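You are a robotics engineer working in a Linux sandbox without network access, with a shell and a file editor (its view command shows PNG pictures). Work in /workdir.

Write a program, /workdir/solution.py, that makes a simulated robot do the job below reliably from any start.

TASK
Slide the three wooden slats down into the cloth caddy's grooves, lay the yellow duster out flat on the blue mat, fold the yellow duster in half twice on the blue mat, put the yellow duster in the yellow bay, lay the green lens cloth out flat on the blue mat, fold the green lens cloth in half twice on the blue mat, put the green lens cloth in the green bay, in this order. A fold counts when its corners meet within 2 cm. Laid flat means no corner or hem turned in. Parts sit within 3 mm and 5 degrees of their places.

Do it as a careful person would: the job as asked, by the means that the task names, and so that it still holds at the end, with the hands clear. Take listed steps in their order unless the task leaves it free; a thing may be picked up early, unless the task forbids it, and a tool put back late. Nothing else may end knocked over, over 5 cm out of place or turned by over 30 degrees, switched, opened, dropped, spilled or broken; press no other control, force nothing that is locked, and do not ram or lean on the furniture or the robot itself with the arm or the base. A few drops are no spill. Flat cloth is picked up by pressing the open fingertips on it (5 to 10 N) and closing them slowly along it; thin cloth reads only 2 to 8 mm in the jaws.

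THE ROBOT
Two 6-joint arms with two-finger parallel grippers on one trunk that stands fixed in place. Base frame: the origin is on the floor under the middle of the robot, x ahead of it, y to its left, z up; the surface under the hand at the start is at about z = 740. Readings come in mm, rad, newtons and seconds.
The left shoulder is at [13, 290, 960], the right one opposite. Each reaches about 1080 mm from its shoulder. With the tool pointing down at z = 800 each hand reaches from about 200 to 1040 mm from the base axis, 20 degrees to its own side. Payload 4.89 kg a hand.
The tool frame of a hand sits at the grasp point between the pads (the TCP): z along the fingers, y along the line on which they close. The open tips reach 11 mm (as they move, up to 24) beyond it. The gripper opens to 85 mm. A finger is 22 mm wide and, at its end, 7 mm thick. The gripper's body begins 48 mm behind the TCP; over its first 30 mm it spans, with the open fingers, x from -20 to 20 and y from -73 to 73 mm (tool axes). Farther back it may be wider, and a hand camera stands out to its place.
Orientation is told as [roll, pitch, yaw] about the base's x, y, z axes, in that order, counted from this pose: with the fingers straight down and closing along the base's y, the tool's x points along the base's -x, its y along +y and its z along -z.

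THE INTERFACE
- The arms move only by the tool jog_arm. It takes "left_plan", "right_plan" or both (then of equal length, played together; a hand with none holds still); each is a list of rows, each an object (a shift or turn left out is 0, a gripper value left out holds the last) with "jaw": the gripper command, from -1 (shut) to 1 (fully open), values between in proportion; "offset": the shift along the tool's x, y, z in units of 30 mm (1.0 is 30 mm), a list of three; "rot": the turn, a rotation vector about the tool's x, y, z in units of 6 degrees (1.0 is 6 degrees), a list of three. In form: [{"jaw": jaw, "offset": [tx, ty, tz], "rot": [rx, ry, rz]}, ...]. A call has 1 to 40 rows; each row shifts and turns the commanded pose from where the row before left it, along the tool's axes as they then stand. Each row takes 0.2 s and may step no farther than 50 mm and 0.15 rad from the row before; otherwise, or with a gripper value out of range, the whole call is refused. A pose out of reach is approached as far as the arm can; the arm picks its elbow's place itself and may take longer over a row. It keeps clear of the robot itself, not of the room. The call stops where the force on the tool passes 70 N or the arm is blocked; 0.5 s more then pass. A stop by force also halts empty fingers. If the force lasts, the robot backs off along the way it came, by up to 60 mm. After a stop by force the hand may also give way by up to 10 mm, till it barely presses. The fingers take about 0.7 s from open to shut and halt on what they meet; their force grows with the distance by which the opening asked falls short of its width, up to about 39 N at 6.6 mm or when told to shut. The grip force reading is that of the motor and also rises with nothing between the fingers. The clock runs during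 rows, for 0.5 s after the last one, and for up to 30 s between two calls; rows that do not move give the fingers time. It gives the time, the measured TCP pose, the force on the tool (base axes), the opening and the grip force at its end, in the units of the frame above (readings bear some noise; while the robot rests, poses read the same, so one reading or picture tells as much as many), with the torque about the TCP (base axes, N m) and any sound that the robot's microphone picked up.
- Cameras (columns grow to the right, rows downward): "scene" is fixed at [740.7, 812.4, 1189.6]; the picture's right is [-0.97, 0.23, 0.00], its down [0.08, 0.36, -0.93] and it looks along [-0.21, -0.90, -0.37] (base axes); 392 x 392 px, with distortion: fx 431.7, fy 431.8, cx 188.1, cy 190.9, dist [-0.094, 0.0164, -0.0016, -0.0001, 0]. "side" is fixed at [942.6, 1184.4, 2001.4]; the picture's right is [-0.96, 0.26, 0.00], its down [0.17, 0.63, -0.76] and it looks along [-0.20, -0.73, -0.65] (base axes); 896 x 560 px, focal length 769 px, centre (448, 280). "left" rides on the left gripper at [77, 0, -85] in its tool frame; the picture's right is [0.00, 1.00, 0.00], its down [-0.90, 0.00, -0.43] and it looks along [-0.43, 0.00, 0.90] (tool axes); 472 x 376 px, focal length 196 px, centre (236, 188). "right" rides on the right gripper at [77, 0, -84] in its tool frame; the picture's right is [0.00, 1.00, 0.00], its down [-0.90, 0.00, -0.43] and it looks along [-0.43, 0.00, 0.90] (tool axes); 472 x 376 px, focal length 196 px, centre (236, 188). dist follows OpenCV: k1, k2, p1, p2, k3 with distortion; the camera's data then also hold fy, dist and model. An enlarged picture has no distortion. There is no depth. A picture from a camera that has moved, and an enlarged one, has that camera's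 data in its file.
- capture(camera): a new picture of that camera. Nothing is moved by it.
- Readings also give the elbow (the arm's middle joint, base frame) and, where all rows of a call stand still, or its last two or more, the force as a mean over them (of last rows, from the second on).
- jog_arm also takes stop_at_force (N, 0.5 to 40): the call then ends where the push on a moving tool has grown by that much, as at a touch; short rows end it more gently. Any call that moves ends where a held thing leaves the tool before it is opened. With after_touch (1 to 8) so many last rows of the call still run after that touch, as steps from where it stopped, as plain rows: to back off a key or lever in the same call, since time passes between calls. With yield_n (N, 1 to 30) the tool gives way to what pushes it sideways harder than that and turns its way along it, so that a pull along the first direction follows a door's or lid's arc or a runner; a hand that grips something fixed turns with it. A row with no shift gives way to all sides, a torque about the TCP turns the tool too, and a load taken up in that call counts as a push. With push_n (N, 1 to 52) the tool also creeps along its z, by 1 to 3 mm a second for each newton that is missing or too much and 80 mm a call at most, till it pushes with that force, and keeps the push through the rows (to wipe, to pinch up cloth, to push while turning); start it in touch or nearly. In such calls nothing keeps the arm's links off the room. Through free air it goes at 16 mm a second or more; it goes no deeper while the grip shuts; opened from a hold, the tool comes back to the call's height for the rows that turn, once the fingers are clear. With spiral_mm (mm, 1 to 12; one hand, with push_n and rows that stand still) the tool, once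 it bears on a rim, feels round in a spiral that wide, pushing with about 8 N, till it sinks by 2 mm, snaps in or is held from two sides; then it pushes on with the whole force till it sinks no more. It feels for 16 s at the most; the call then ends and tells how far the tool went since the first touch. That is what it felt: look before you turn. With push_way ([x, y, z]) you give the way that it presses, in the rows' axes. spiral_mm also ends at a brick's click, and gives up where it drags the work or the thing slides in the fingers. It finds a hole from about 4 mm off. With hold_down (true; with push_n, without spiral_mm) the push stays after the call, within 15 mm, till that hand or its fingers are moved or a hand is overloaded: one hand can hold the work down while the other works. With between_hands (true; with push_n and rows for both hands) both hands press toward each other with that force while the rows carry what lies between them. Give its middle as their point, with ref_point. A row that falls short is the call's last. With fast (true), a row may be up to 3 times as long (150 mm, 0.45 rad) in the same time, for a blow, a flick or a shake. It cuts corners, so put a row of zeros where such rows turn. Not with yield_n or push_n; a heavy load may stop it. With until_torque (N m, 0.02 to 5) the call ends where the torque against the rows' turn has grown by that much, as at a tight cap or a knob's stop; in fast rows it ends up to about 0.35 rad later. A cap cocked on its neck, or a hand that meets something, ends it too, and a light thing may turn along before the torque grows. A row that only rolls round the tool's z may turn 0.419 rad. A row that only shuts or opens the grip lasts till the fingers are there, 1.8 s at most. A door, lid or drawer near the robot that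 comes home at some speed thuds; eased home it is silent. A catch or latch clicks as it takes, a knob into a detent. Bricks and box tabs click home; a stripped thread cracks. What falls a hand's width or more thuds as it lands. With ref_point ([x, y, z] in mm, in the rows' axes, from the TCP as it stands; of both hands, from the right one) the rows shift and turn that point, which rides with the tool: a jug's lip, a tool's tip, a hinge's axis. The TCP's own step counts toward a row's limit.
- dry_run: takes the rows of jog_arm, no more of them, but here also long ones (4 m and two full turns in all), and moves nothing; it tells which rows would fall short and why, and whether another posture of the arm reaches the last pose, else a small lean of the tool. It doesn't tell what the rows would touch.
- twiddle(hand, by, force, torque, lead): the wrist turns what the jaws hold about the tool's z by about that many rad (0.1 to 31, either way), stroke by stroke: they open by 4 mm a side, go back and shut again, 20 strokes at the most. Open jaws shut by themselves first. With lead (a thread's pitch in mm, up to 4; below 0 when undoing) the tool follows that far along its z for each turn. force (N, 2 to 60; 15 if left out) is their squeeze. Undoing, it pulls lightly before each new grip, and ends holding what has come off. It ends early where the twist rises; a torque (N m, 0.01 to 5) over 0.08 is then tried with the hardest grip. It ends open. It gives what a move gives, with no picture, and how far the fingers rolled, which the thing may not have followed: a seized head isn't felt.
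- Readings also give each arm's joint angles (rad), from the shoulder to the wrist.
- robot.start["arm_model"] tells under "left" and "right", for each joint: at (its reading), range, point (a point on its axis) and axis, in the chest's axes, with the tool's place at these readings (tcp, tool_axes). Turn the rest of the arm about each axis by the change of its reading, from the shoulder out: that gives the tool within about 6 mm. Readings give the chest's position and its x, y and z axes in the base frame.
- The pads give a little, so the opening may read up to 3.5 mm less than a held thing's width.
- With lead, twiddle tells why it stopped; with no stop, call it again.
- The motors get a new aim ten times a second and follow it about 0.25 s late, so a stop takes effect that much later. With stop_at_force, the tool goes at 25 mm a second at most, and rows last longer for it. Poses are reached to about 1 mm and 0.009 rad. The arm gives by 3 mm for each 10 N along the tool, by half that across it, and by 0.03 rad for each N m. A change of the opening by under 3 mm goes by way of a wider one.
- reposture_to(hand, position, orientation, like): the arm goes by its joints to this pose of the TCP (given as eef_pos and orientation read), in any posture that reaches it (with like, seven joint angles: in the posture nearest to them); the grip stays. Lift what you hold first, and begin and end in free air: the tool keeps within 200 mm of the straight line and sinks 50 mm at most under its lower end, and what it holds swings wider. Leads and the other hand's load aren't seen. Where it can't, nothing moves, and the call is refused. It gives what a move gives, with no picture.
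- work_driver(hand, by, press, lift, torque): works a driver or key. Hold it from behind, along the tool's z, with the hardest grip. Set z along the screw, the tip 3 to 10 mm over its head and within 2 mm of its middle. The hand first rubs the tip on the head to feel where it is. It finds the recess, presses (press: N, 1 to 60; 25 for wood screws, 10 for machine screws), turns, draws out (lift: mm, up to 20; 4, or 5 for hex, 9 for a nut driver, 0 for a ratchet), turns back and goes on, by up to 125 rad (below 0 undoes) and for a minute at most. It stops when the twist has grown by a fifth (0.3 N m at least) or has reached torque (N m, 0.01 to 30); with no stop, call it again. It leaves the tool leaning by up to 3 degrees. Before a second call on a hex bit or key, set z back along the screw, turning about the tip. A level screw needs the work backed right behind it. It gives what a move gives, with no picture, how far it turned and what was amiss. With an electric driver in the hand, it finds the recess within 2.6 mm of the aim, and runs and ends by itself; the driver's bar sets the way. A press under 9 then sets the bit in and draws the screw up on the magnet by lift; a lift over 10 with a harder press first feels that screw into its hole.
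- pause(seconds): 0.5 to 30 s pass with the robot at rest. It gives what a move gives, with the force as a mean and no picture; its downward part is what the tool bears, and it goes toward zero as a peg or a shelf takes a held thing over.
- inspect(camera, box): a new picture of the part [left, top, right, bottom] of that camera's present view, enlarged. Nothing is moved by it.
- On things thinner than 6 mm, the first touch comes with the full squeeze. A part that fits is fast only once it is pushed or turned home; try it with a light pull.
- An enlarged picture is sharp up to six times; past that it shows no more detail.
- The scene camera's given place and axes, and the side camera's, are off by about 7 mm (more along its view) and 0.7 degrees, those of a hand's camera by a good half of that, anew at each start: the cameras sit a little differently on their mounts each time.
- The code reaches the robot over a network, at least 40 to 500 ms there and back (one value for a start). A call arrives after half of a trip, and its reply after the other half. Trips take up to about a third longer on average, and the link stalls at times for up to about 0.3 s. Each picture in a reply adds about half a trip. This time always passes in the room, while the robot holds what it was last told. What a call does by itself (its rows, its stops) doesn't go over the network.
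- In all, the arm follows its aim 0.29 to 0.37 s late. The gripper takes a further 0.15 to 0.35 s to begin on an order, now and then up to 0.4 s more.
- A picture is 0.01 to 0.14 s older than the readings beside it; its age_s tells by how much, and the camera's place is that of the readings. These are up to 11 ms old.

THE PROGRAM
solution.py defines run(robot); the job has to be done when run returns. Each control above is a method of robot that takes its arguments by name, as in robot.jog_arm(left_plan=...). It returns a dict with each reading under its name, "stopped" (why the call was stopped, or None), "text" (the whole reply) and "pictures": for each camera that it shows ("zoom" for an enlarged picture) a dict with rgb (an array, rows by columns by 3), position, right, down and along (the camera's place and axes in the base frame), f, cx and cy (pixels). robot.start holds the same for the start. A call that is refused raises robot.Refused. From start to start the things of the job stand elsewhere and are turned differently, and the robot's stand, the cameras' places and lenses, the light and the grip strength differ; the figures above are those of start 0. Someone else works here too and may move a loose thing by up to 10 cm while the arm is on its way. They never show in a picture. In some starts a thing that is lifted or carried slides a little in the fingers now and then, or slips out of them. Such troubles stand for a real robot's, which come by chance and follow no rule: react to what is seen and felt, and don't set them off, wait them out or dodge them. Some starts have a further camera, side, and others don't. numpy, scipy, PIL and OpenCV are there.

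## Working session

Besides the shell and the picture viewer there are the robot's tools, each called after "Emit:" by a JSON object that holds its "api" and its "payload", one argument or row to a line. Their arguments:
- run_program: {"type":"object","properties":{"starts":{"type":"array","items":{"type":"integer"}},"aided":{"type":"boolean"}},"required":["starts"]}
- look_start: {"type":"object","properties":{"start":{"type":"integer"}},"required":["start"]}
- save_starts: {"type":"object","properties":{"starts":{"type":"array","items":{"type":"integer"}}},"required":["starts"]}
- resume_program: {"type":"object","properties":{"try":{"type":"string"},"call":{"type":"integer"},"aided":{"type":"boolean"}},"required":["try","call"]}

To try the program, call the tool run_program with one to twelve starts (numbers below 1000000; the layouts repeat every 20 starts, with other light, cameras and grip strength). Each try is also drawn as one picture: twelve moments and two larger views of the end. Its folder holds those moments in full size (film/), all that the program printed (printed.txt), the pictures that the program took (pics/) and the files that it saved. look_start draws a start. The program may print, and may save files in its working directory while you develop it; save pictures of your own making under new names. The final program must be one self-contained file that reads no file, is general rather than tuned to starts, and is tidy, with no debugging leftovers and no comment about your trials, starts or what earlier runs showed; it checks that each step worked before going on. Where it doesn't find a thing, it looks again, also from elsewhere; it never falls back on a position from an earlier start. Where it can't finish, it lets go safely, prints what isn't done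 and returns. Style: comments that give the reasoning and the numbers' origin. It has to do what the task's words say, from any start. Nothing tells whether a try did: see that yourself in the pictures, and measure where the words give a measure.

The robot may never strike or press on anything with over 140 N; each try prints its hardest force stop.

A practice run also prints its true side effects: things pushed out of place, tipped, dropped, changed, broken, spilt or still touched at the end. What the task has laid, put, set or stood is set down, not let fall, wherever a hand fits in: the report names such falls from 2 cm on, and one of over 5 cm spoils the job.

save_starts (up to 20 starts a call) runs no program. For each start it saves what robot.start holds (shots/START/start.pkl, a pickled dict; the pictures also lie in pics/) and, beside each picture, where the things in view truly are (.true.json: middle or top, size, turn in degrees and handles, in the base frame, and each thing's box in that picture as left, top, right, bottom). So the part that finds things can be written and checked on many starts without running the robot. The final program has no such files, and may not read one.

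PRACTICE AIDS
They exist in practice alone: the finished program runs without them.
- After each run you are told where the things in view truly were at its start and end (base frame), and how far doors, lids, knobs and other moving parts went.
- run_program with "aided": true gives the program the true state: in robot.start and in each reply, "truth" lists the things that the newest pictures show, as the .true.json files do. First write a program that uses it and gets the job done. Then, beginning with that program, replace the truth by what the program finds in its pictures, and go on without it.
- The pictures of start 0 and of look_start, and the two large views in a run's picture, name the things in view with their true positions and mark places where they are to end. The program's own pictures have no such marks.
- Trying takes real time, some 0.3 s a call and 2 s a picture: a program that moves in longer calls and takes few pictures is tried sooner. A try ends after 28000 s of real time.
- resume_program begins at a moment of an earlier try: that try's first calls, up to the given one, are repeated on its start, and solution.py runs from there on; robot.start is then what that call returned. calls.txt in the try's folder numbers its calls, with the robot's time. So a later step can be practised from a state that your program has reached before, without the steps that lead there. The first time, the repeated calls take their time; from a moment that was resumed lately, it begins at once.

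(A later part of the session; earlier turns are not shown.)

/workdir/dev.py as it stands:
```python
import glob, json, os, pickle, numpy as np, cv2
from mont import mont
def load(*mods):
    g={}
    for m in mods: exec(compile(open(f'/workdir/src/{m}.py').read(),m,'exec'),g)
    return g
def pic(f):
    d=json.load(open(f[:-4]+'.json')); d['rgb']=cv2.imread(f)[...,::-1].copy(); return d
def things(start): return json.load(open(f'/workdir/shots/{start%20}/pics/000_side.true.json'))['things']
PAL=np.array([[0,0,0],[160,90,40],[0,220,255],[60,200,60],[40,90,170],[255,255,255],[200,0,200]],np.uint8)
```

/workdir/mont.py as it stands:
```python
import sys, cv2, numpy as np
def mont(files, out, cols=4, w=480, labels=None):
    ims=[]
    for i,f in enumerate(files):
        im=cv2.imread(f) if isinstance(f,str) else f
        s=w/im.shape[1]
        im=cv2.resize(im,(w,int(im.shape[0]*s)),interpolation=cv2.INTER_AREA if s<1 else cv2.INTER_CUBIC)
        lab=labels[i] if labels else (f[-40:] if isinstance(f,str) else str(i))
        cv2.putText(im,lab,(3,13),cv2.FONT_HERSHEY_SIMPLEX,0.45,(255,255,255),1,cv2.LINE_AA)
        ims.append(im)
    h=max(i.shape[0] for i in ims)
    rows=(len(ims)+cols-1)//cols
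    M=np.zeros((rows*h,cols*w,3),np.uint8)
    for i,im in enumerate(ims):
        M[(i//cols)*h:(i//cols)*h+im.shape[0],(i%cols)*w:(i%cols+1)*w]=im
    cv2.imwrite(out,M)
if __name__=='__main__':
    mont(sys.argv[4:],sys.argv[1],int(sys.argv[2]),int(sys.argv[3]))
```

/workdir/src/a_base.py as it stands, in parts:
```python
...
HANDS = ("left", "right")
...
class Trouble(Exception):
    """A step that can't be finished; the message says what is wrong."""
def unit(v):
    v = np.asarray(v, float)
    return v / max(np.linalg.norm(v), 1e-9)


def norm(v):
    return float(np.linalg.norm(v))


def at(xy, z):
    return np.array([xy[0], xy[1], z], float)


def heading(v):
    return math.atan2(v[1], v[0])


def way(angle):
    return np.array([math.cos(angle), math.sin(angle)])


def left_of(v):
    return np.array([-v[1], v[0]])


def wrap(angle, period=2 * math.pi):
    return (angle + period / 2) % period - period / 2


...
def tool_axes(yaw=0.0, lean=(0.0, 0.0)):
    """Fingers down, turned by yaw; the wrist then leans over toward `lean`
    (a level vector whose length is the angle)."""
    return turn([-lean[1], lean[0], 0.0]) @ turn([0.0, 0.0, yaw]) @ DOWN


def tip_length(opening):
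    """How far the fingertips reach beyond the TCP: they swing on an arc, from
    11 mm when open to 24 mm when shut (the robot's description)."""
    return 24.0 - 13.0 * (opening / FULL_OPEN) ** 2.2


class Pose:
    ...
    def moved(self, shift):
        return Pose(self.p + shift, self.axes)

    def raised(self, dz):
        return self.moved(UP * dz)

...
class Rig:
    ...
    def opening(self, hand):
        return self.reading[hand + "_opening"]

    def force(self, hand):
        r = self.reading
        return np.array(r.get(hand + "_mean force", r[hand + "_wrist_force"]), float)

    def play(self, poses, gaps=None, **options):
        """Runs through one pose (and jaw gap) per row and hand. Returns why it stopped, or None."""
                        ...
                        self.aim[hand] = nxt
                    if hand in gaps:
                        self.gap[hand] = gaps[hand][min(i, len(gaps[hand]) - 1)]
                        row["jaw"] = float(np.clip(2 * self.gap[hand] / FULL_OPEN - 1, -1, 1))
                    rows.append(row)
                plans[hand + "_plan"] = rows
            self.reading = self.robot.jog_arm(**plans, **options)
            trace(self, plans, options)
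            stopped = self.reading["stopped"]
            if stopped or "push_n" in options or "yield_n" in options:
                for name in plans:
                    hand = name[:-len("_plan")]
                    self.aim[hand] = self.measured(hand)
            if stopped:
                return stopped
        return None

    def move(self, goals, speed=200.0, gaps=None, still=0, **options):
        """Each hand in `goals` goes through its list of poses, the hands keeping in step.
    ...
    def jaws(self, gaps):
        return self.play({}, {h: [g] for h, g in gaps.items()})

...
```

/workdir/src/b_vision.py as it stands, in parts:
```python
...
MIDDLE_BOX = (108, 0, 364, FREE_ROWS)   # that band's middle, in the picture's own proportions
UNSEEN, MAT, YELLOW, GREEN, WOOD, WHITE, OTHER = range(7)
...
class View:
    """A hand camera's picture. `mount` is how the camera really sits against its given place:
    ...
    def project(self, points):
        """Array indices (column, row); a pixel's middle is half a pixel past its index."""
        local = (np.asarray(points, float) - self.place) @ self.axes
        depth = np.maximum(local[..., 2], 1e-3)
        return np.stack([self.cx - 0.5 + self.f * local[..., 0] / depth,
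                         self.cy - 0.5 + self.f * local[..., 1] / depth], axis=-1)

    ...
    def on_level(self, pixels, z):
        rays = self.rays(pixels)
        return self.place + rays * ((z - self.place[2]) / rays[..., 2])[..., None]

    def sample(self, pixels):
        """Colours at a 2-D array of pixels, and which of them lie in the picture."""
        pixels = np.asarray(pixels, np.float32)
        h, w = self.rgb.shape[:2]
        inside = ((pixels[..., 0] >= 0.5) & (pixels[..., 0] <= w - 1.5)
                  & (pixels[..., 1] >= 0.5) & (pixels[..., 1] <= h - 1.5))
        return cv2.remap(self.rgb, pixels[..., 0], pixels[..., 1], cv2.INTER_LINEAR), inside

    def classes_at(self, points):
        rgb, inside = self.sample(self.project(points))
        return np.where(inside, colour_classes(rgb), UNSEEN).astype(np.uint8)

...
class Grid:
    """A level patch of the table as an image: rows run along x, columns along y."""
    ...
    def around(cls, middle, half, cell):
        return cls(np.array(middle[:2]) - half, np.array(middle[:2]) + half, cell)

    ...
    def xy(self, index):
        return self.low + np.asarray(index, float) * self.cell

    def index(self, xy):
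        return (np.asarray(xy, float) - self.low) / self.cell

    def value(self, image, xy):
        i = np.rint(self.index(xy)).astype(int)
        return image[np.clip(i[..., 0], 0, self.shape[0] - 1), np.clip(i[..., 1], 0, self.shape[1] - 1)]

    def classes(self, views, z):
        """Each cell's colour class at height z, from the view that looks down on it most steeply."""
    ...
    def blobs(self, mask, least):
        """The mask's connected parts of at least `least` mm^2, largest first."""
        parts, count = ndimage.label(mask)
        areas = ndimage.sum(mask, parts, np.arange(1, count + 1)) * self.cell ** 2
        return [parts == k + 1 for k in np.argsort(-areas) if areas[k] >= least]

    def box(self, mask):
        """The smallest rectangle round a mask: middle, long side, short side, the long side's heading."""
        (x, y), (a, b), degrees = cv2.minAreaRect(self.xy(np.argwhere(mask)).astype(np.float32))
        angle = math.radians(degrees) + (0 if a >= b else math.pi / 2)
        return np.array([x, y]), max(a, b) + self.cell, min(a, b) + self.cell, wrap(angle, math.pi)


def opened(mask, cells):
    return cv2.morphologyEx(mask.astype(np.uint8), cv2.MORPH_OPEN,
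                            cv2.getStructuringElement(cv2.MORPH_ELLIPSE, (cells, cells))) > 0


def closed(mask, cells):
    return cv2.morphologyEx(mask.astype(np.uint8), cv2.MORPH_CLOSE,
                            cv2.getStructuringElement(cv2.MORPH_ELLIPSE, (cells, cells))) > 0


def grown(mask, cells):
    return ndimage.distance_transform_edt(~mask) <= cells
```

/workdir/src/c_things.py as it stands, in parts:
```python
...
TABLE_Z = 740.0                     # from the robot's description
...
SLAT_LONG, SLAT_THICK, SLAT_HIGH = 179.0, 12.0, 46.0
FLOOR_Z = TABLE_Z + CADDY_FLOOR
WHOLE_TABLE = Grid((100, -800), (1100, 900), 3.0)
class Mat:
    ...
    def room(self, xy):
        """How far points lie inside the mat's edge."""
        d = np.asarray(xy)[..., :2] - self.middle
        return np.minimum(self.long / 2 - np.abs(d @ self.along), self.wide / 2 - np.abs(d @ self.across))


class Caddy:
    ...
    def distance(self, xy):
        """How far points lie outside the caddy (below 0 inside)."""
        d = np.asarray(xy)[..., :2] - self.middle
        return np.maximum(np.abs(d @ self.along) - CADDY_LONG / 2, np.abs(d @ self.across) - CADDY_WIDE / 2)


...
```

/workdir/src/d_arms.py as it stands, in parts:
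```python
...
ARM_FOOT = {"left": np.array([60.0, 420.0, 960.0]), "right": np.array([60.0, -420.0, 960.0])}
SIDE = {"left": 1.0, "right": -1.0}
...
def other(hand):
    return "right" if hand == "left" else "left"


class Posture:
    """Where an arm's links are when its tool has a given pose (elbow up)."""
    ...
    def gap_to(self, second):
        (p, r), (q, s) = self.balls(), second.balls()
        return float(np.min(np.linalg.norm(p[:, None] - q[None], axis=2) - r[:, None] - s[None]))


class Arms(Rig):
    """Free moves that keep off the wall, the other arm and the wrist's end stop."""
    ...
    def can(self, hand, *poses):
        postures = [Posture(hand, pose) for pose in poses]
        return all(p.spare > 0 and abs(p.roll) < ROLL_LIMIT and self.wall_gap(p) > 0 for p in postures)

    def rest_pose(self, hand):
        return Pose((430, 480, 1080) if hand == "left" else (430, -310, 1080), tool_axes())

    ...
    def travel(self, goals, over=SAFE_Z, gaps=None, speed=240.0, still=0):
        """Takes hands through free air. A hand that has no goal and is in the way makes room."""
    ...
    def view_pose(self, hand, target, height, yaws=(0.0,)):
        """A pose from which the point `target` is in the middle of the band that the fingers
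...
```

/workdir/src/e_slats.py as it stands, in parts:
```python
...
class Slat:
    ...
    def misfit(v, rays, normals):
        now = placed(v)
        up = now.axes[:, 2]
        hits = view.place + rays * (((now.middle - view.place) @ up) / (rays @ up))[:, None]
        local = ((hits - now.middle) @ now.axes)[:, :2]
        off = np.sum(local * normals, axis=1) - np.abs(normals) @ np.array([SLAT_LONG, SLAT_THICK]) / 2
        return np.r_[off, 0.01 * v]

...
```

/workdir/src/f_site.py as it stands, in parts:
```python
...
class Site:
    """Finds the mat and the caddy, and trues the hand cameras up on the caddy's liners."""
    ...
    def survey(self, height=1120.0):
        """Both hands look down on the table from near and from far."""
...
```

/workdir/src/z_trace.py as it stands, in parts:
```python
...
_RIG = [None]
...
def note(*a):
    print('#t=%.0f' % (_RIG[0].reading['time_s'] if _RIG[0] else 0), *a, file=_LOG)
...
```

View /workdir/v/a.png

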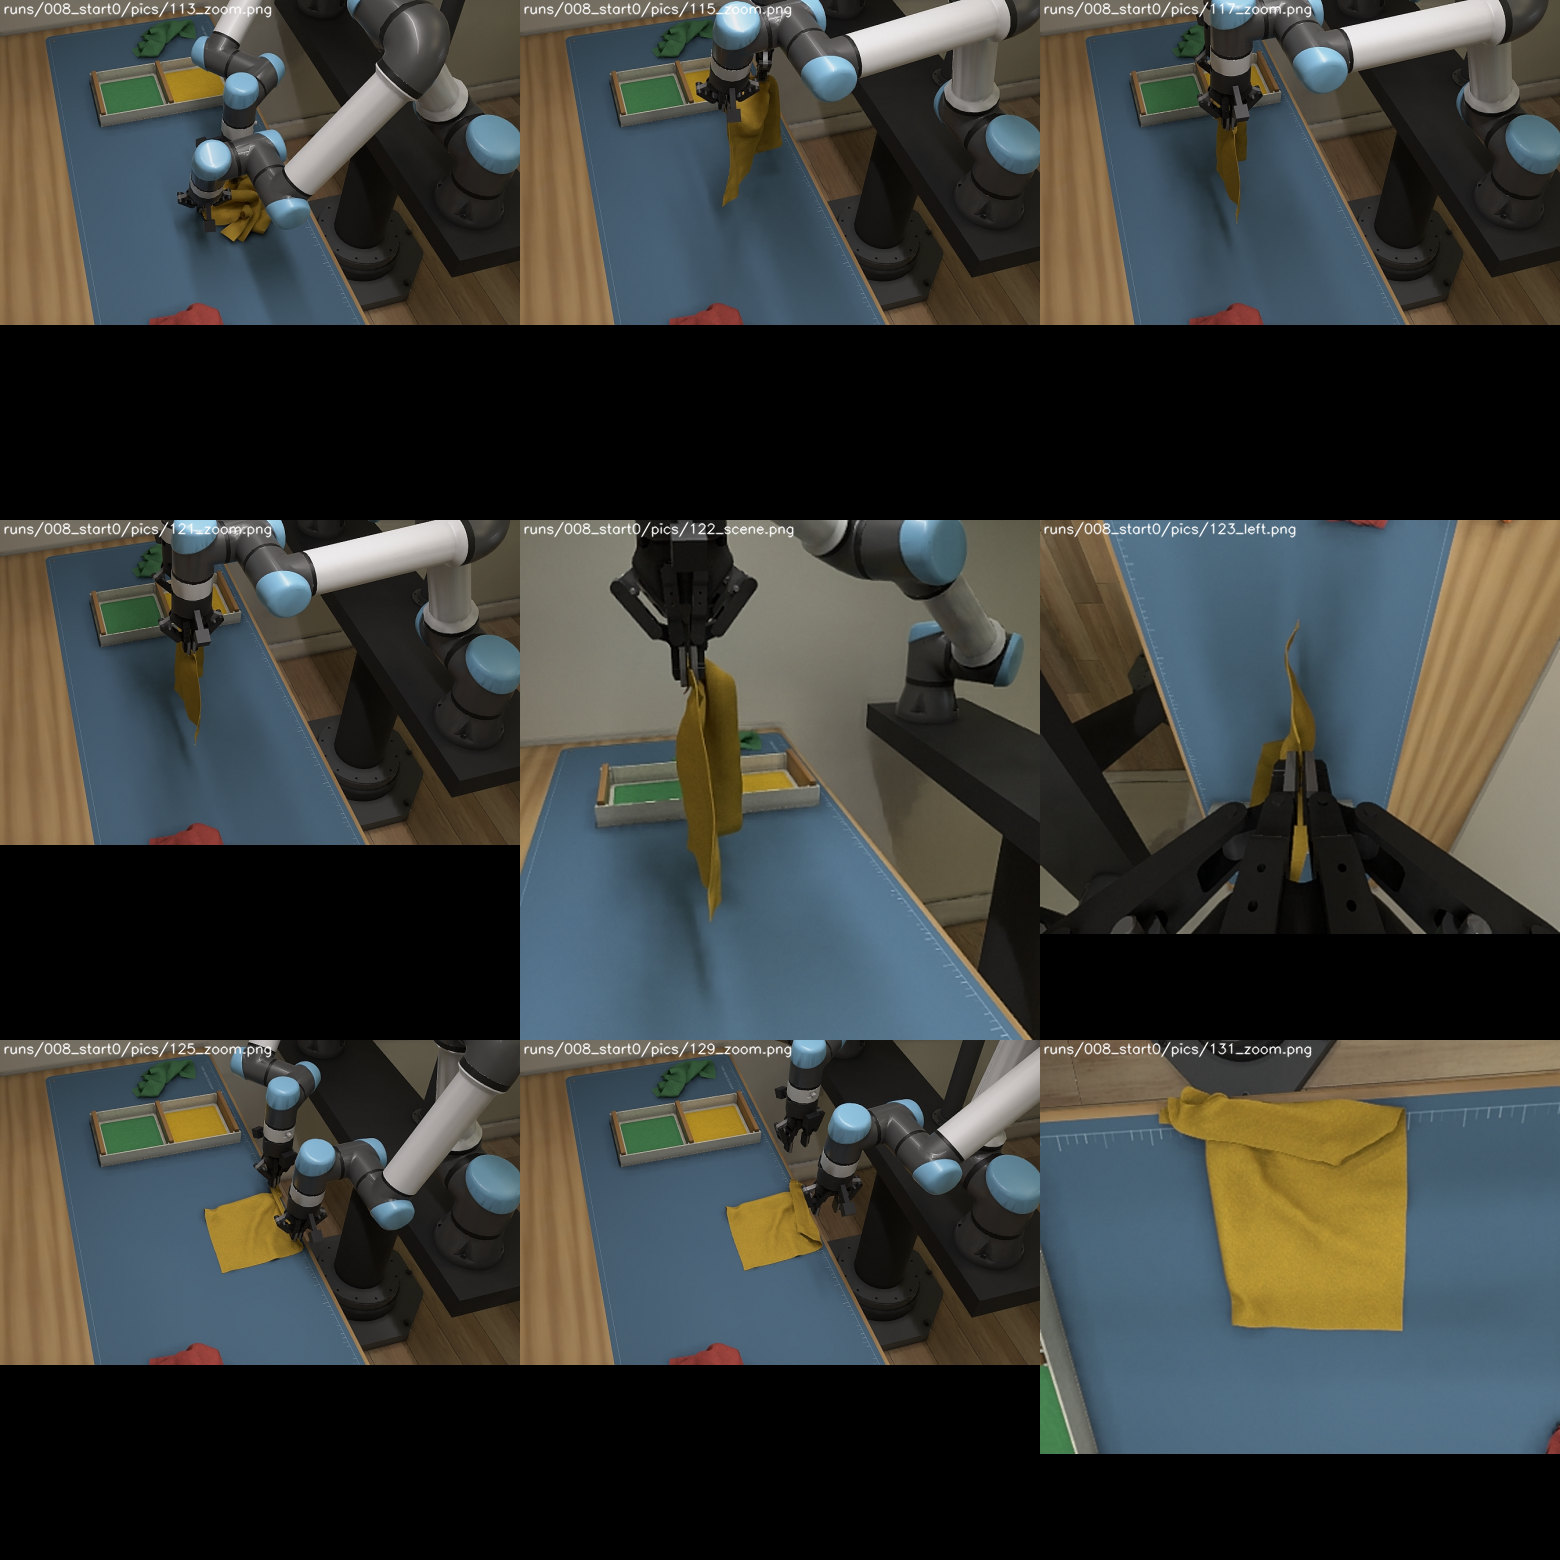

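```bash
cd /workdir; cat > t5.py <<'E'
from dev import *
g=load('a_base','b_vision','c_things'); globals().update(g)
st=pickle.load(open('runs/007_start0/slats.pkl','rb'))
p=pic('runs/008_start0/pics/131_zoom.png'); print(p['rgb'].shape,p['f'])
v=View(p,st['mount']['left'],False,st['balance']['left'])
s=p['rgb'].shape[1]/520
for q in [(367,67),(362,290),(193,285)]:
    print(v.on_level(np.array(q)*s,741))
p=pic('runs/008_start0/pics/104_zoom.png');v=View(p,st['mount']['left'],False,st['balance']['left']);s=p['rgb'].shape[1]/800
for q in [(165,300),(374,560),(602,283),(512,480)]:
    print(v.on_level(np.array(q)*s,741))
E
python3 t5.py; grep -n "reach" runs/008_start0/log.txt | cut -c170-400; cat runs/008_start0/calls.txt | tail -26 | tr '\n' ';'
```

```text
(376, 472, 3) 360.4
[407.63223939 297.50078713 741.        ]
[610.14757781 309.38390463 741.        ]
[603.82152414 114.91999499 741.        ]
[536.725358  139.0880278 741.       ]
[674.09366447 238.94038752 741.        ]
[528.42577634 351.38757204 741.        ]
[626.1092228 315.8468764 741.       ]
 right hand out of reach, approached as far as the arm can: row 8 (row 8: joint 3 at its end (1 is at the shoul
eft hand out of reach, approached as far as the arm can: row 1 (row 1: the arm can't take that pose from this
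80 134.0 s capture;81 134.4 s capture;82 137.0 s jog_arm;83 137.3 s inspect;84 137.6 s inspect;85 137.9 s inspect;86 144.3 s jog_arm;87 145.5 s jog_arm;88 161.0 s jog_arm;89 161.2 s inspect;90 164.8 s jog_arm;91 165.0 s inspect;92 167.6 s jog_arm;93 167.8 s inspect;94 169.4 s jog_arm;95 170.9 s jog_arm;96 171.1 s inspect;97 171.5 s capture;98 171.8 s capture;99 176.8 s jog_arm;100 177.0 s inspect;101 179.9 s jog_arm;102 182.0 s jog_arm;103 182.2 s inspect;104 186.1 s jog_arm;105 186.3 s inspect;
```

```bash
cd /workdir; python3 - <<'E'
import re
s=open('src/a_base.py').read()
s=s.replace('''            stopped = self.reading["stopped"]
            if stopped or''','''            stopped = self.reading["stopped"]
            if not stopped and "out of reach" in self.reading["text"]:
                stopped = "a pose was out of reach"
            if stopped or''')
open('src/a_base.py','w').write(s)
E
cat > src/g_outline.py <<'E'


# ---------------------------------------------------------------- a cloth's outline

CLOTH_Z = TABLE_Z + 1.5             # the top of one layer
STEP = 2.0                          # an outline has a point every 2 mm


class Corner:
    """A square, sharp corner of an outline: its tip, and the ways in which its two edges leave it."""

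    def __init__(self, index, tip, edges, doubt):
        self.index, self.tip, self.edges, self.doubt = index, tip, edges, doubt


class Outline:
    """A cloth as seen from above: a map of it with 1 mm cells, and its rim, anticlockwise."""

    def __init__(self, view, grid, mask, unseen):
        self.view, self.grid, self.mask = view, grid, mask
        self.area = float(mask.sum()) * grid.cell ** 2
        self.middle = grid.xy(np.argwhere(mask).mean(axis=0))
        self.whole = not (grown(mask, 3) & unseen).any()
        self.depth = ndimage.distance_transform_edt(mask) * grid.cell
        contour = max(cv2.findContours(mask.astype(np.uint8), cv2.RETR_EXTERNAL, cv2.CHAIN_APPROX_NONE)[0], key=len)
        rim = ndimage.gaussian_filter1d(grid.xy(contour[:, 0, ::-1]), 1.5, axis=0, mode="wrap")
        if np.sum(rim[:, 0] * np.roll(rim[:, 1], -1) - rim[:, 1] * np.roll(rim[:, 0], -1)) < 0:
            rim = rim[::-1]
        rim = np.r_[rim, rim[:1]]
        length = np.r_[0, np.cumsum(np.linalg.norm(np.diff(rim, axis=0), axis=1))]
        marks = np.arange(0, length[-1], STEP)
        self.rim = np.stack([np.interp(marks, length, rim[:, k]) for k in (0, 1)], axis=1)
        # Folds show as shading: the slope of log brightness, in % per mm, away from the rim.
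        rgb, _ = view.sample(view.project(grid.points(CLOTH_Z)))
        inner = (self.depth > 3.5).astype(np.float32)
        light = np.log(rgb[..., :2].sum(axis=-1) + 5) * inner
        light = cv2.GaussianBlur(light, (0, 0), 1.6) / (cv2.GaussianBlur(inner, (0, 0), 1.6) + 1e-4)
        self.shading = 100 * np.hypot(*np.gradient(light, grid.cell)) * (self.depth > 5)
        self.corners = self.find_corners()

    def point(self, index):
        return self.rim[np.asarray(index) % len(self.rim)]

    def line(self, index, sense, first, last):
        """The straight line through the rim from `first` to `last` mm on: point, way, worst misfit."""
        points = self.point(index + sense * np.arange(int(first / STEP), int(last / STEP) + 1))
        middle = points.mean(axis=0)
        along = np.linalg.svd(points - middle, full_matrices=False)[2][0]
        along = along * np.sign(along @ (points[-1] - points[0]))
        return middle, along, float(np.abs((points - middle) @ left_of(along)).max())

    def bend(self, reach):
        """How far the rim turns to the left at each point, between the chords `reach` mm to either side."""
        n = int(reach / STEP)
        ahead, behind = np.roll(self.rim, -n, axis=0) - self.rim, self.rim - np.roll(self.rim, n, axis=0)
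        return wrap(np.arctan2(ahead[:, 1], ahead[:, 0]) - np.arctan2(behind[:, 1], behind[:, 0]))

    def unevenness(self, xy, radius):
        i, j = np.rint(self.grid.index(xy)).astype(int)
        n = int(radius / self.grid.cell)
        patch = np.s_[max(i - n, 0):i + n + 1, max(j - n, 0):j + n + 1]
        values = self.shading[patch][self.depth[patch] > 5]
        return float(np.percentile(values, 92)) if values.size > 30 else 9.0

    def find_corners(self):
        """A fold that runs out at the hem makes a corner too, but that is blunt, shaded and
        seldom square: each of these adds to the doubt."""
        bend = self.bend(12)
        peaks = (bend > 0.8) & (bend == ndimage.maximum_filter1d(bend, 11, mode="wrap"))
        corners = []
        for i in np.flatnonzero(peaks):
            (p, a, off_a), (q, b, off_b) = (self.line(i, sense, 6, 28) for sense in (1, -1))
            angle = math.degrees(math.acos(np.clip(a @ b, -1, 1)))
            if abs(angle - 90) > 25:
                continue
            tip = p + a * np.linalg.solve(np.c_[a, -b], q - p)[0]
            parts = ((angle - 90) / 12, max(norm(tip - self.rim[i]) - 1.5, 0) / 2.5, max(off_a, off_b) / 2.0,
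                     self.unevenness(tip + 16 * (a + b), 14) / 2.5)
            corners.append(Corner(int(i), tip, {1: a, -1: b}, norm(parts)))
            corners[-1].parts = parts
        return corners

    def smooth_run(self, corner, sense, most):
        """How far the rim goes on from a corner without a kink."""
        bend = np.abs(self.bend(10))
        steps = np.arange(int(14 / STEP), int(most / STEP))
        kinks = np.flatnonzero(bend[(corner.index + sense * steps) % len(bend)] > 0.4)
        return STEP * steps[kinks[0]] + 6 if len(kinks) else most


def find_outline(view, colour, near, mat, caddy):
    """The largest patch of that colour round `near` that lies on the mat and outside the caddy."""
    grid = Grid.around(near, 290, 1.0)
    points = grid.points(CLOTH_Z)
    label = view.classes_at(points)
    allowed = (mat.room(points) > -60) & (caddy.distance(points) > 0)
    # Seen aslant, the liners show beyond the caddy's walls.
    allowed &= caddy.distance(view.on_level(view.project(points), FLOOR_Z)) > 0
    parts = grid.blobs(opened(closed((label == colour) & allowed, 3), 3), 3000)
    if not parts:
        return None
    border = np.ones(grid.shape, bool)
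    border[1:-1, 1:-1] = False
    return Outline(view, grid, ndimage.binary_fill_holes(parts[0]), (label == UNSEEN) | border)
E
cat >> dev.py <<'E'
def site_of(g,path):
    d=pickle.load(open(path,'rb'))
    mat=g['Mat'].__new__(g['Mat']); vars(mat).update(d['mat'])
    return d,mat,g['Caddy'](*d['caddy'])
def draw_outline(g,o,extra=(),half=200):
    G=g['Grid'].around(o.middle,half,half/250)
    rgb,_=o.view.sample(o.view.project(G.points(741.5)))
    im=np.ascontiguousarray(np.clip(rgb*1.15,0,255).astype(np.uint8)[...,::-1])
    P=lambda xy: tuple(int(round(v)) for v in G.index(xy)[::-1])
    for p in o.rim[::2]: cv2.circle(im,P(p),0,(255,255,255),-1)
    for c in o.corners:
        cv2.circle(im,P(c.tip),4,(0,0,255),1)
        cv2.putText(im,'%.1f %d/%d'%(c.doubt,o.smooth_run(c,1,300),o.smooth_run(c,-1,300)),tuple(np.array(P(c.tip))+[-30,-8]),cv2.FONT_HERSHEY_SIMPLEX,0.45,(255,255,255),1,cv2.LINE_AA)
    for p in extra: cv2.circle(im,P(p),6,(255,0,255),2)
    return im
E
cat > t5.py <<'E'
from dev import *
g=load('a_base','b_vision','c_things','g_outline'); globals().update(g)
st,mat,caddy=site_of(g,'runs/007_start0/slats.pkl')
ims=[]
for f,h,c,near in (('104','left',YELLOW,(570,250)),('105','right',GREEN,(585,-430)),('131','left',YELLOW,(500,200))):
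    v=View(pic(f'runs/008_start0/pics/{f}_zoom.png'),st['mount'][h],False,st['balance'][h])
    o=find_outline(v,c,near,mat,caddy); print(o.area,o.whole,[np.round(c.parts,1) for c in o.corners])
    ims.append(draw_outline(g,o))
mont(ims,'v/a.png',3,500)
E
time python3 t5.py
```

```text
26607.0 True [array([0.4, 0.7, 0.2, 0.4]), array([0.1, 0.4, 0.1, 0.7]), array([0.1, 0.1, 0.6, 0.5]), array([1.9, 0.9, 1.3, 0.4]), array([-0.1,  0.3,  0.5,  2.3])]
20572.0 True [array([1.9, 0. , 0.1, 4. ]), array([-0.3,  0.3,  0.2,  0.7])]
41454.0 True [array([0.3, 0. , 0.2, 0.8]), array([-0.3,  0. ,  0.2,  0.3]), array([1.3, 0. , 0.1, 2.6])]
real	0m2.783s
user	0m2.229s
sys	0m0.447s
```

View /workdir/v/a.png

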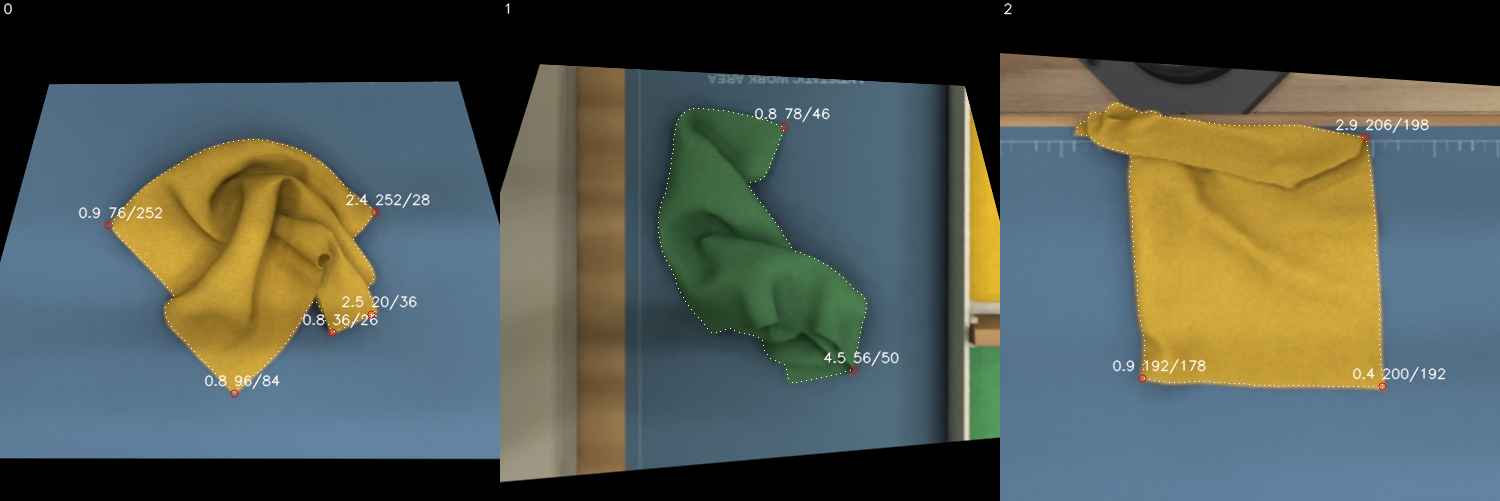

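```bash
cd /workdir; cat > src/h_hold.py <<'E'


# ---------------------------------------------------------------- holding cloth

PINCH_GAP = 30.0                    # gathers a ridge 15 mm high
INSET = 21.0                        # from a hem to the pinch's middle: the outer fingertip is just on the cloth
PINCH_N = 7.0                       # the middle of the 5 to 10 N that the task names
HELD = 1.0                          # one pinched layer reads 2.4 mm, empty jaws next to nothing
SHUT_TIP = tip_length(0.0)


class Nip:
    """A place to pinch, and the line along which the fingers close there."""

    def __init__(self, xy, closing):
        self.xy, self.closing = np.array(xy, float), unit(closing)


class Hold:
    """One hand or two on an edge of cloth. The edge faces along `angle`; the left hand is at its
    left end. Each hand has a twist from closing square to the edge, and a lean away from the other."""

    def __init__(self, middle, angle, span, twist, lean, pitch=0.0):
        self.middle, self.angle, self.span = np.array(middle, float), angle, span
        self.twist, self.lean, self.pitch = twist, lean, pitch

    def but(self, **changes):
        return Hold(**{**vars(self), **changes})

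    def at_height(self, height):
        return self.but(middle=at(self.middle, TABLE_Z + height))

    def squared(self):
        return self.but(twist={h: math.pi * round(t / math.pi) for h, t in self.twist.items()})

    def toward(self, goal, s):
        def mix(a, b):
            return {h: mix(a[h], b[h]) for h in a} if isinstance(a, dict) else a + s * (b - a)
        return Hold(**{name: mix(value, vars(goal)[name]) for name, value in vars(self).items()})

    def pose(self, hand):
        """The camera is on the outside unless the twist says otherwise; `middle` is at the fingertips."""
        outward = self.angle + SIDE[hand] * math.pi / 2
        yaw = outward + math.pi + self.twist[hand]
        lean = self.lean[hand] * way(outward + wrap(self.twist[hand], math.pi)) + self.pitch * way(self.angle)
        axes = tool_axes(yaw, lean)
        # A leaning fingertip stands on its outer corner.
        tip = self.middle + at(way(outward) * self.span / 2, 11 * abs(math.sin(self.lean[hand])))
        return Pose(tip - SHUT_TIP * axes[:, 2], axes)

    def poses(self):
        return {hand: self.pose(hand) for hand in self.twist}


def between(holds, parts):
    return [a.toward(b, (k + 1) / parts) for a, b in zip(holds, holds[1:]) for k in range(parts)]


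class ClothHands:
    """Pinches, carries and lets go of cloth."""

    def __init__(self, site):
        self.site, self.arms = site, site.arms
        self.hold = None

    def clear_of_caddy(self, pose):
        """The fingers widen from the tips to the knuckles, 60 mm up."""
        y = PINCH_GAP / 2 + 8
        local = np.array([(i * 12, j * w, z) for i in (1, -1) for j in (1, -1)
                          for w, z in ((y, 22), (y + 6, -5), (y + 25, -25), (y + 45, -45))])
        points = pose.p + local @ pose.axes.T
        return bool(np.all((self.site.caddy.distance(points) > 6) | (points[:, 2] > FLOOR_Z + SLAT_HIGH + 6)))

    def possible(self, holds, caddy=True):
        rolls = {}
        for hold in holds:
            poses = hold.poses()
            for hand, pose in poses.items():
                roll = Posture(hand, pose).roll
                if (not self.arms.can(hand, pose) or abs(roll - rolls.get(hand, roll)) > math.pi
                        or caddy and not self.clear_of_caddy(pose)):
                    return False
                rolls[hand] = roll
            if len(poses) == 2 and Posture("left", poses["left"]).gap_to(Posture("right", poses["right"])) < 12:
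                return False
        return True

    def holds_for(self, nips):
        """The ways to take these nips that the arms allow, the plainest first."""
        options = []
        if len(nips) == 1:
            for hand in HANDS:
                for flip in (0.0, math.pi):
                    angle = wrap(heading(nips[0].closing) + flip)
                    for lean in (0.0, 0.2, -0.2, 0.4, -0.4):
                        hold = Hold(at(nips[0].xy, TABLE_Z), angle, 0.0, {hand: 0.0}, {hand: lean})
                        options.append((abs(lean) + norm(nips[0].xy - ARM_FOOT[hand][:2]) / 1500
                                        + 0.05 * abs(Posture(hand, hold.pose(hand)).roll), hold))
        else:
            for pair in (nips, nips[::-1]):
                line = pair[0].xy - pair[1].xy
                angle = wrap(heading(line) - math.pi / 2)
                if abs(angle) > 2.2:
                    continue
                twists = [wrap(heading(nip.closing) - angle, math.pi) for nip in pair]
                for flips in itertools.product((0.0, math.pi), repeat=2):
                    for leans in itertools.product((0.0, 0.2, 0.35, 0.5), repeat=2):
                        hold = Hold(at((pair[0].xy + pair[1].xy) / 2, TABLE_Z), angle, norm(line),
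                                    dict(zip(HANDS, np.add(twists, flips))), dict(zip(HANDS, leans)))
                        options.append((np.square(leans).sum() * 3 + 0.1 * sum(flips) + 0.2 * abs(angle), hold))
        options.sort(key=lambda option: option[0])
        return (hold for _, hold in options if self.possible([hold, hold.at_height(80)]))

    def go(self, holds, speed, **options):
        """Carries the hold through these. Returns why it stopped, or None."""
        path = between([self.hold] + list(holds), 3)
        self.hold = path[-1]
        return self.arms.move({h: [step.pose(h) for step in path] for h in self.hold.twist}, speed=speed, **options)

    def holding(self):
        return all(self.arms.opening(hand) > HELD for hand in self.hold.twist)

    def hover(self, hold, height=80.0):
        self.hold = hold.at_height(height)
        goals = self.hold.poses()
        self.arms.travel(goals, over=880, gaps={h: PINCH_GAP for h in goals})

    def pinch(self, hold, gap=PINCH_GAP):
        """Presses the open fingertips on the cloth and shuts them slowly."""
        arms = self.arms
        self.go([hold.at_height(4)], speed=70)
        gaps = [gap] * 3 + list(np.arange(gap, 3.2, -3.4))[1:] + [0.0] * 5
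        # A row that only shuts the grip would wait for it; a hair's shift keeps the pace even.
        rows = {h: [arms.aim[h].moved(arms.aim[h].axes[:, 0] * 0.05 * (i % 2)) for i in range(len(gaps))]
                for h in hold.twist}
        arms.play(rows, {h: gaps for h in rows}, push_n=PINCH_N)
        self.hold = hold
        note("pinched", [arms.opening(h) for h in hold.twist])

    def let_go(self, gap=PINCH_GAP):
        arms = self.arms
        arms.jaws({h: gap for h in self.hold.twist})
        arms.move({h: [arms.aim[h].raised(15), arms.aim[h].raised(80)] for h in self.hold.twist}, speed=120)

    def pull(self):
        """The tension between the two hands."""
        return float((self.arms.force("right") - self.arms.force("left"))[:2] @ left_of(way(self.hold.angle))) / 2

    def stretch(self, most):
        """Draws the hands apart till the cloth is taut, and eases it by its stretch (about 1 N a mm)."""
        stopped = self.go([self.hold.but(span=most)], speed=9, stop_at_force=3)
        tips = [self.arms.aim[h].p + SHUT_TIP * self.arms.aim[h].axes[:, 2] for h in HANDS]
        span = norm(tips[0] - tips[1])
        note("stretched", round(span), round(self.pull(), 1), stopped)
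        self.hold = self.hold.but(span=span)
        self.go([self.hold.but(span=span - max(self.pull(), 0.0) - 4)], speed=60)
        return stopped is not None
E
cat > src/i_cloth.py <<'E'


# ---------------------------------------------------------------- laying a cloth out

CLOTH_SIZE = {YELLOW: (260.0, 200.0), GREEN: (260.0, 200.0)}


class ClothWork(ClothHands):
    def __init__(self, site, colour):
        super().__init__(site)
        self.colour = colour
        self.long, self.short = CLOTH_SIZE[colour]
        self.diagonal = math.hypot(self.long, self.short)
        self.near = None
        self.spot = None

    def choose_spot(self, views):
        """The place on the mat with room for the cloth, as near the robot's middle as may be."""
        grid, site = WHOLE_TABLE, self.site
        points = grid.points(TABLE_Z)
        label = grid.classes(views, TABLE_Z)
        foreign = opened(~np.isin(label, (MAT, UNSEEN, self.colour)), 7)
        room = np.minimum.reduce([site.mat.room(points) + 25, site.caddy.distance(points) - 15,
                                  ndimage.distance_transform_edt(~(foreign & (site.mat.room(points) > 15))) * grid.cell])
        score = np.minimum(room, 215) - 0.25 * np.linalg.norm(points[..., :2] - (570, 60), axis=-1)
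        self.spot = grid.xy(np.unravel_index(np.argmax(score), grid.shape))
        note("spot", self.spot, grid.value(room, self.spot))

    def search(self):
        """Finds the cloth roughly, anywhere on the mat."""
        grid, site = WHOLE_TABLE, self.site
        points = grid.points(TABLE_Z)
        for height in (1120.0, 1200.0):
            views = site.survey(height)
            mask = (grid.classes(views, TABLE_Z + 8) == self.colour) & (site.mat.room(points) > -40)
            parts = grid.blobs(opened(mask & (site.caddy.distance(points) > 0), 5), 3000)
            if parts:
                self.near = grid.box(parts[0])[0]
                self.choose_spot(views)
                return
        raise Trouble("it isn't in sight")

    def look(self):
        arms, site = self.arms, self.site
        for height in (420, 420, 500, 420, 500):
            if self.near is None:
                self.search()
            for hand in sorted(HANDS, key=lambda h: norm(self.near - ARM_FOOT[h][:2])):
                pose = arms.view_pose(hand, at(self.near, TABLE_Z), height)
                if pose is not None:
                    break
            else:
                raise Trouble("it lies out of reach")
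            arms.travel({hand: pose, other(hand): arms.rest_pose(other(hand))}, still=1)
            outline = find_outline(arms.look(hand, MIDDLE_BOX), self.colour, self.near, site.mat, site.caddy)
            self.near = None if outline is None else outline.middle
            if outline is not None and outline.whole:
                keep(outline)
                return outline
        raise Trouble("it isn't in sight")

    def corner_nip(self, corner, sense):
        """At a corner, closing square to the edge that leaves it in that sense."""
        return Nip(corner.tip + INSET * corner.edges[-sense] + (INSET - 3) * corner.edges[sense], corner.edges[-sense])

    def hem_nip(self, outline, index):
        middle, along, _ = outline.line(index, 1, -12, 12)
        return Nip(middle + INSET * left_of(along), left_of(along))

    def choices(self, outline):
        """Where to take the cloth next, the most promising first, with the length that will hang.
        Under a held stretch of hem the cloth hangs flat, so a corner and the farthest bit of hem
        that can be followed from it bring out the whole edge below that corner."""
        found = []
        for corner in outline.corners:
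            for sense in (1, -1):
                run = outline.smooth_run(corner, sense, self.long + 20)
                end = outline.point(corner.index + sense * int(run / STEP))
                first = self.corner_nip(corner, sense)
                for second in outline.corners:
                    if second is not corner and norm(second.tip - end) < 15 and run > 0.85 * self.short:
                        nips = [first, self.corner_nip(second, -sense)]
                        found.append((run + 150 - 60 * (corner.doubt + second.doubt), nips, self.long))
                for length in np.arange(min(run, self.long) - 16, 62, -15):
                    nip = self.hem_nip(outline, corner.index + sense * int(length / STEP))
                    score = min(length, 140) - 60 * corner.doubt - 12 * outline.unevenness(nip.xy, 18)
                    found.append((score + 20, [first, nip], self.diagonal))
                found.append((-20 - 60 * corner.doubt - 5 * outline.unevenness(first.xy, 18), [first], self.diagonal))
        # Hung up by any other point, the cloth ends in a corner.
        for index in range(0, len(outline.rim), 12):
            nip = self.hem_nip(outline, index)
            if outline.grid.value(outline.depth, nip.xy) > 12:
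                found.append((-170 + 0.3 * norm(nip.xy - outline.middle) - 5 * outline.unevenness(nip.xy, 18), [nip], self.diagonal))
        found.sort(key=lambda choice: -choice[0])
        return found

    def lay_path(self, hold, drop):
        """Up till the cloth hangs free, round to the work place, and down in a slope that is
        longer than the cloth, so that the mat draws it out."""
        two = len(hold.twist) == 2
        angles = (0.0, 0.4, -0.4) if two else np.radians([0, 45, -45, 90, -90, 135, -135, 180])
        for lean in (0.0, 0.15, 0.3):
            for angle in angles:
                for forward in ((1, -1) if two else (1,)):
                    ahead = forward * way(angle)
                    first = hold.squared().but(middle=at(self.spot - ahead * (drop / 2 + 20), TABLE_Z + drop + 10),
                                               angle=angle if two else hold.angle + wrap(angle - hold.angle, math.pi))
                    first.pitch = -lean * math.cos(first.angle)
                    if not two:
                        first.lean = {h: 0.0 for h in hold.twist}
                    last = first.but(middle=at(self.spot + ahead * (drop / 2 - 15), TABLE_Z + 8))
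                    up = hold.but(middle=at(hold.middle[:2] + 0.3 * (first.middle - hold.middle)[:2] * two, TABLE_Z + drop + 10))
                    path = [hold.at_height(60), up, first, first.at_height(drop - 50), last]
                    if self.possible(between([hold] + path, 2)):
                        return path
        return None

    def spread_once(self, outline):
        for score, nips, drop in self.choices(outline)[:25]:
            for hold in itertools.islice(self.holds_for(nips), 6):
                path = self.lay_path(hold, drop)
                if path is not None:
                    break
            else:
                continue
            note("choice", round(score), [n.xy for n in nips], drop, vars(hold), path[2].angle, path[2].pitch)
            keep(outline, [n.xy for n in nips])
            break
        else:
            raise Trouble("no part of it can be reached")
        self.hover(hold)
        self.pinch(hold)
        if self.holding():
            self.go(path[:3], speed=200)
            if len(nips) == 2 and self.holding():
                self.stretch(self.long + 20)
                path = [step.but(span=self.hold.span) for step in path]
            snap(self)
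            self.go(path[3:], speed=130)
            self.near = self.spot
        self.let_go()

    def is_flat(self, outline):
        middle, long, short, angle = outline.grid.box(outline.mask)
        note("outline", outline.area, round(long), round(short), round(outline.area / long / short, 3),
             [round(c.doubt, 1) for c in outline.corners])
        return outline.area / long / short > 0.955 and sum(c.doubt < 1.5 for c in outline.corners) == 4

    def lay_flat(self):
        for _ in range(6):
            outline = self.look()
            if self.is_flat(outline):
                return outline
            self.spread_once(outline)
        raise Trouble("it couldn't be laid flat")
E
sed -i '1s/.*/import itertools\nimport math/' src/a_base.py
cat >> src/z_trace.py <<'E'
_KEPT = [0, None]
def keep(o, extra=()):
    if _KEPT[1] is not o: _KEPT[0] += 1
    _KEPT[1] = o
    G = Grid.around(o.middle, 200, 1.0)
    rgb, _ = o.view.sample(o.view.project(G.points(741.5)))
    im = np.ascontiguousarray(np.clip(rgb * 1.15, 0, 255).astype(np.uint8)[..., ::-1])
    P = lambda xy: tuple(int(round(v)) for v in G.index(xy)[::-1])
    for c in o.corners:
        cv2.circle(im, P(c.tip), 4, (0, 0, 255), 1)
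        cv2.putText(im, '%.1f' % c.doubt, tuple(np.array(P(c.tip)) + [-10, -8]), cv2.FONT_HERSHEY_SIMPLEX, 0.5, (255, 255, 255), 1, cv2.LINE_AA)
    for p in extra: cv2.circle(im, P(p), 6, (255, 0, 255), 2)
    cv2.putText(im, 't=%.0f (%.0f,%.0f)' % (_RIG[0].reading['time_s'], *o.middle), (3, 395), cv2.FONT_HERSHEY_SIMPLEX, 0.5, (255, 255, 255), 1, cv2.LINE_AA)
    cv2.imwrite('o%02d.png' % _KEPT[0], im)
def snap(work):
    pass
E
cat > t6.py <<'E'
from dev import *
import time, types
g=load('a_base','b_vision','c_things','d_arms','e_slats','f_site','g_outline','h_hold','i_cloth'); g['note']=print; globals().update(g)
np.set_printoptions(precision=2,suppress=True)
st,mat,caddy=site_of(g,'runs/007_start0/slats.pkl')
rob=types.SimpleNamespace(start=pickle.load(open('shots/0/start.pkl','rb')))
arms=Arms(rob); site=Site(arms); site.mat=arms.mat=mat; site.caddy=caddy
views=[View(pic(f'runs/007_start0/pics/{n}_{h}.png'),st['mount'][h],True,st['balance'][h]) for n,h in (('097','left'),('098','right'),('100','left'),('101','right'))]
for f,h,c,near in (('104','left',YELLOW,(570,250)),('105','right',GREEN,(585,-430)),('131','left',YELLOW,(500,200))):
    v=View(pic(f'runs/008_start0/pics/{f}_zoom.png'),st['mount'][h],False,st['balance'][h])
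    o=find_outline(v,c,near,mat,caddy)
    w=ClothWork(site,c); w.choose_spot(views)
    for score,nips,drop in w.choices(o)[:3]:
        t=time.time(); r=None
        for hold in itertools.islice(w.holds_for(nips),6):
            r=w.lay_path(hold,drop)
            if r: break
        print(round(score),[n.xy for n in nips],drop,r and (hold.angle,hold.twist,hold.lean,r[2].angle,r[2].pitch,r[2].middle,r[-1].middle),round(time.time()-t,1))
E
python3 t6.py | sed 's/np.float64//g' | cut -c1-330
```

```text
spot [592. 130.] 215.5
205 [array([540.41, 163.86]), array([532.79, 323.35])] 260.0 (0.04775699104047648, {'left': (-0.7680933699247463), 'right': (0.7180751092214814)}, {'left': 0.0, 'right': 0.2}, 0.0, -0.0, array([ 442.,  130., 1010.]), array([707., 130., 748.])) 0.4
205 [array([532.79, 323.35]), array([540.41, 163.86])] 260.0 (0.04775699104047648, {'left': (-0.7680933699247463), 'right': (0.7180751092214814)}, {'left': 0.0, 'right': 0.2}, 0.0, -0.0, array([ 442.,  130., 1010.]), array([707., 130., 748.])) 0.4
42 [array([540.41, 163.86]), array([533.19, 323.83])] 328.0243893371345 (0.045096714111861225, {'left': (-0.7441651574226249), 'right': (0.7207353861500967)}, {'left': 0.0, 'right': 0.2}, 0.0, -0.0, array([ 407.99,  130.  , 1078.02]), array([741.01, 130.  , 748.  ])) 0.4
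spot [742.  76.] 162.4582341296778
-81 [array([ 489.36, -446.69])] 328.0243893371345 None 0.2
-82 [array([ 493.02, -444.87])] 328.0243893371345 (-0.36025994653846016, {'right': 0.0}, {'right': -0.4}, (0.0), -0.3, array([ 557.99,   76.  , 1078.02]), array([891.01,  76.  , 748.  ])) 0.1
-152 [array([ 483.17, -444.72])] 328.0243893371345 None 0.1
spot [592. 130.] 215.5
265 [array([583.17, 134.69]), array([587.07, 288.06])] 260.0 (-0.025420630654738208, {'left': (0.0784302139518056), 'right': (-0.03373844951109106)}, {'left': 0.0, 'right': 0.2}, 0.0, -0.0, array([ 442.,  130., 1010.]), array([707., 130., 748.])) 0.1
265 [array([587.07, 288.06]), array([583.17, 134.69])] 260.0 (-0.025420630654738208, {'left': (0.0784302139518056), 'right': (-0.03373844951109106)}, {'left': 0.0, 'right': 0.2}, 0.0, -0.0, array([ 442.,  130., 1010.]), array([707., 130., 748.])) 0.1
149 [array([590.04, 285.22]), array([423.64, 275.47])] 260.0 (1.6292889681163647, {'left': (-0.20745907860516777), 'right': (-0.06744085620083595)}, {'left': 0.0, 'right': 0.0}, 0.0, -0.0, array([ 442.,  130., 1010.]), array([707., 130., 748.])) 0.0
```

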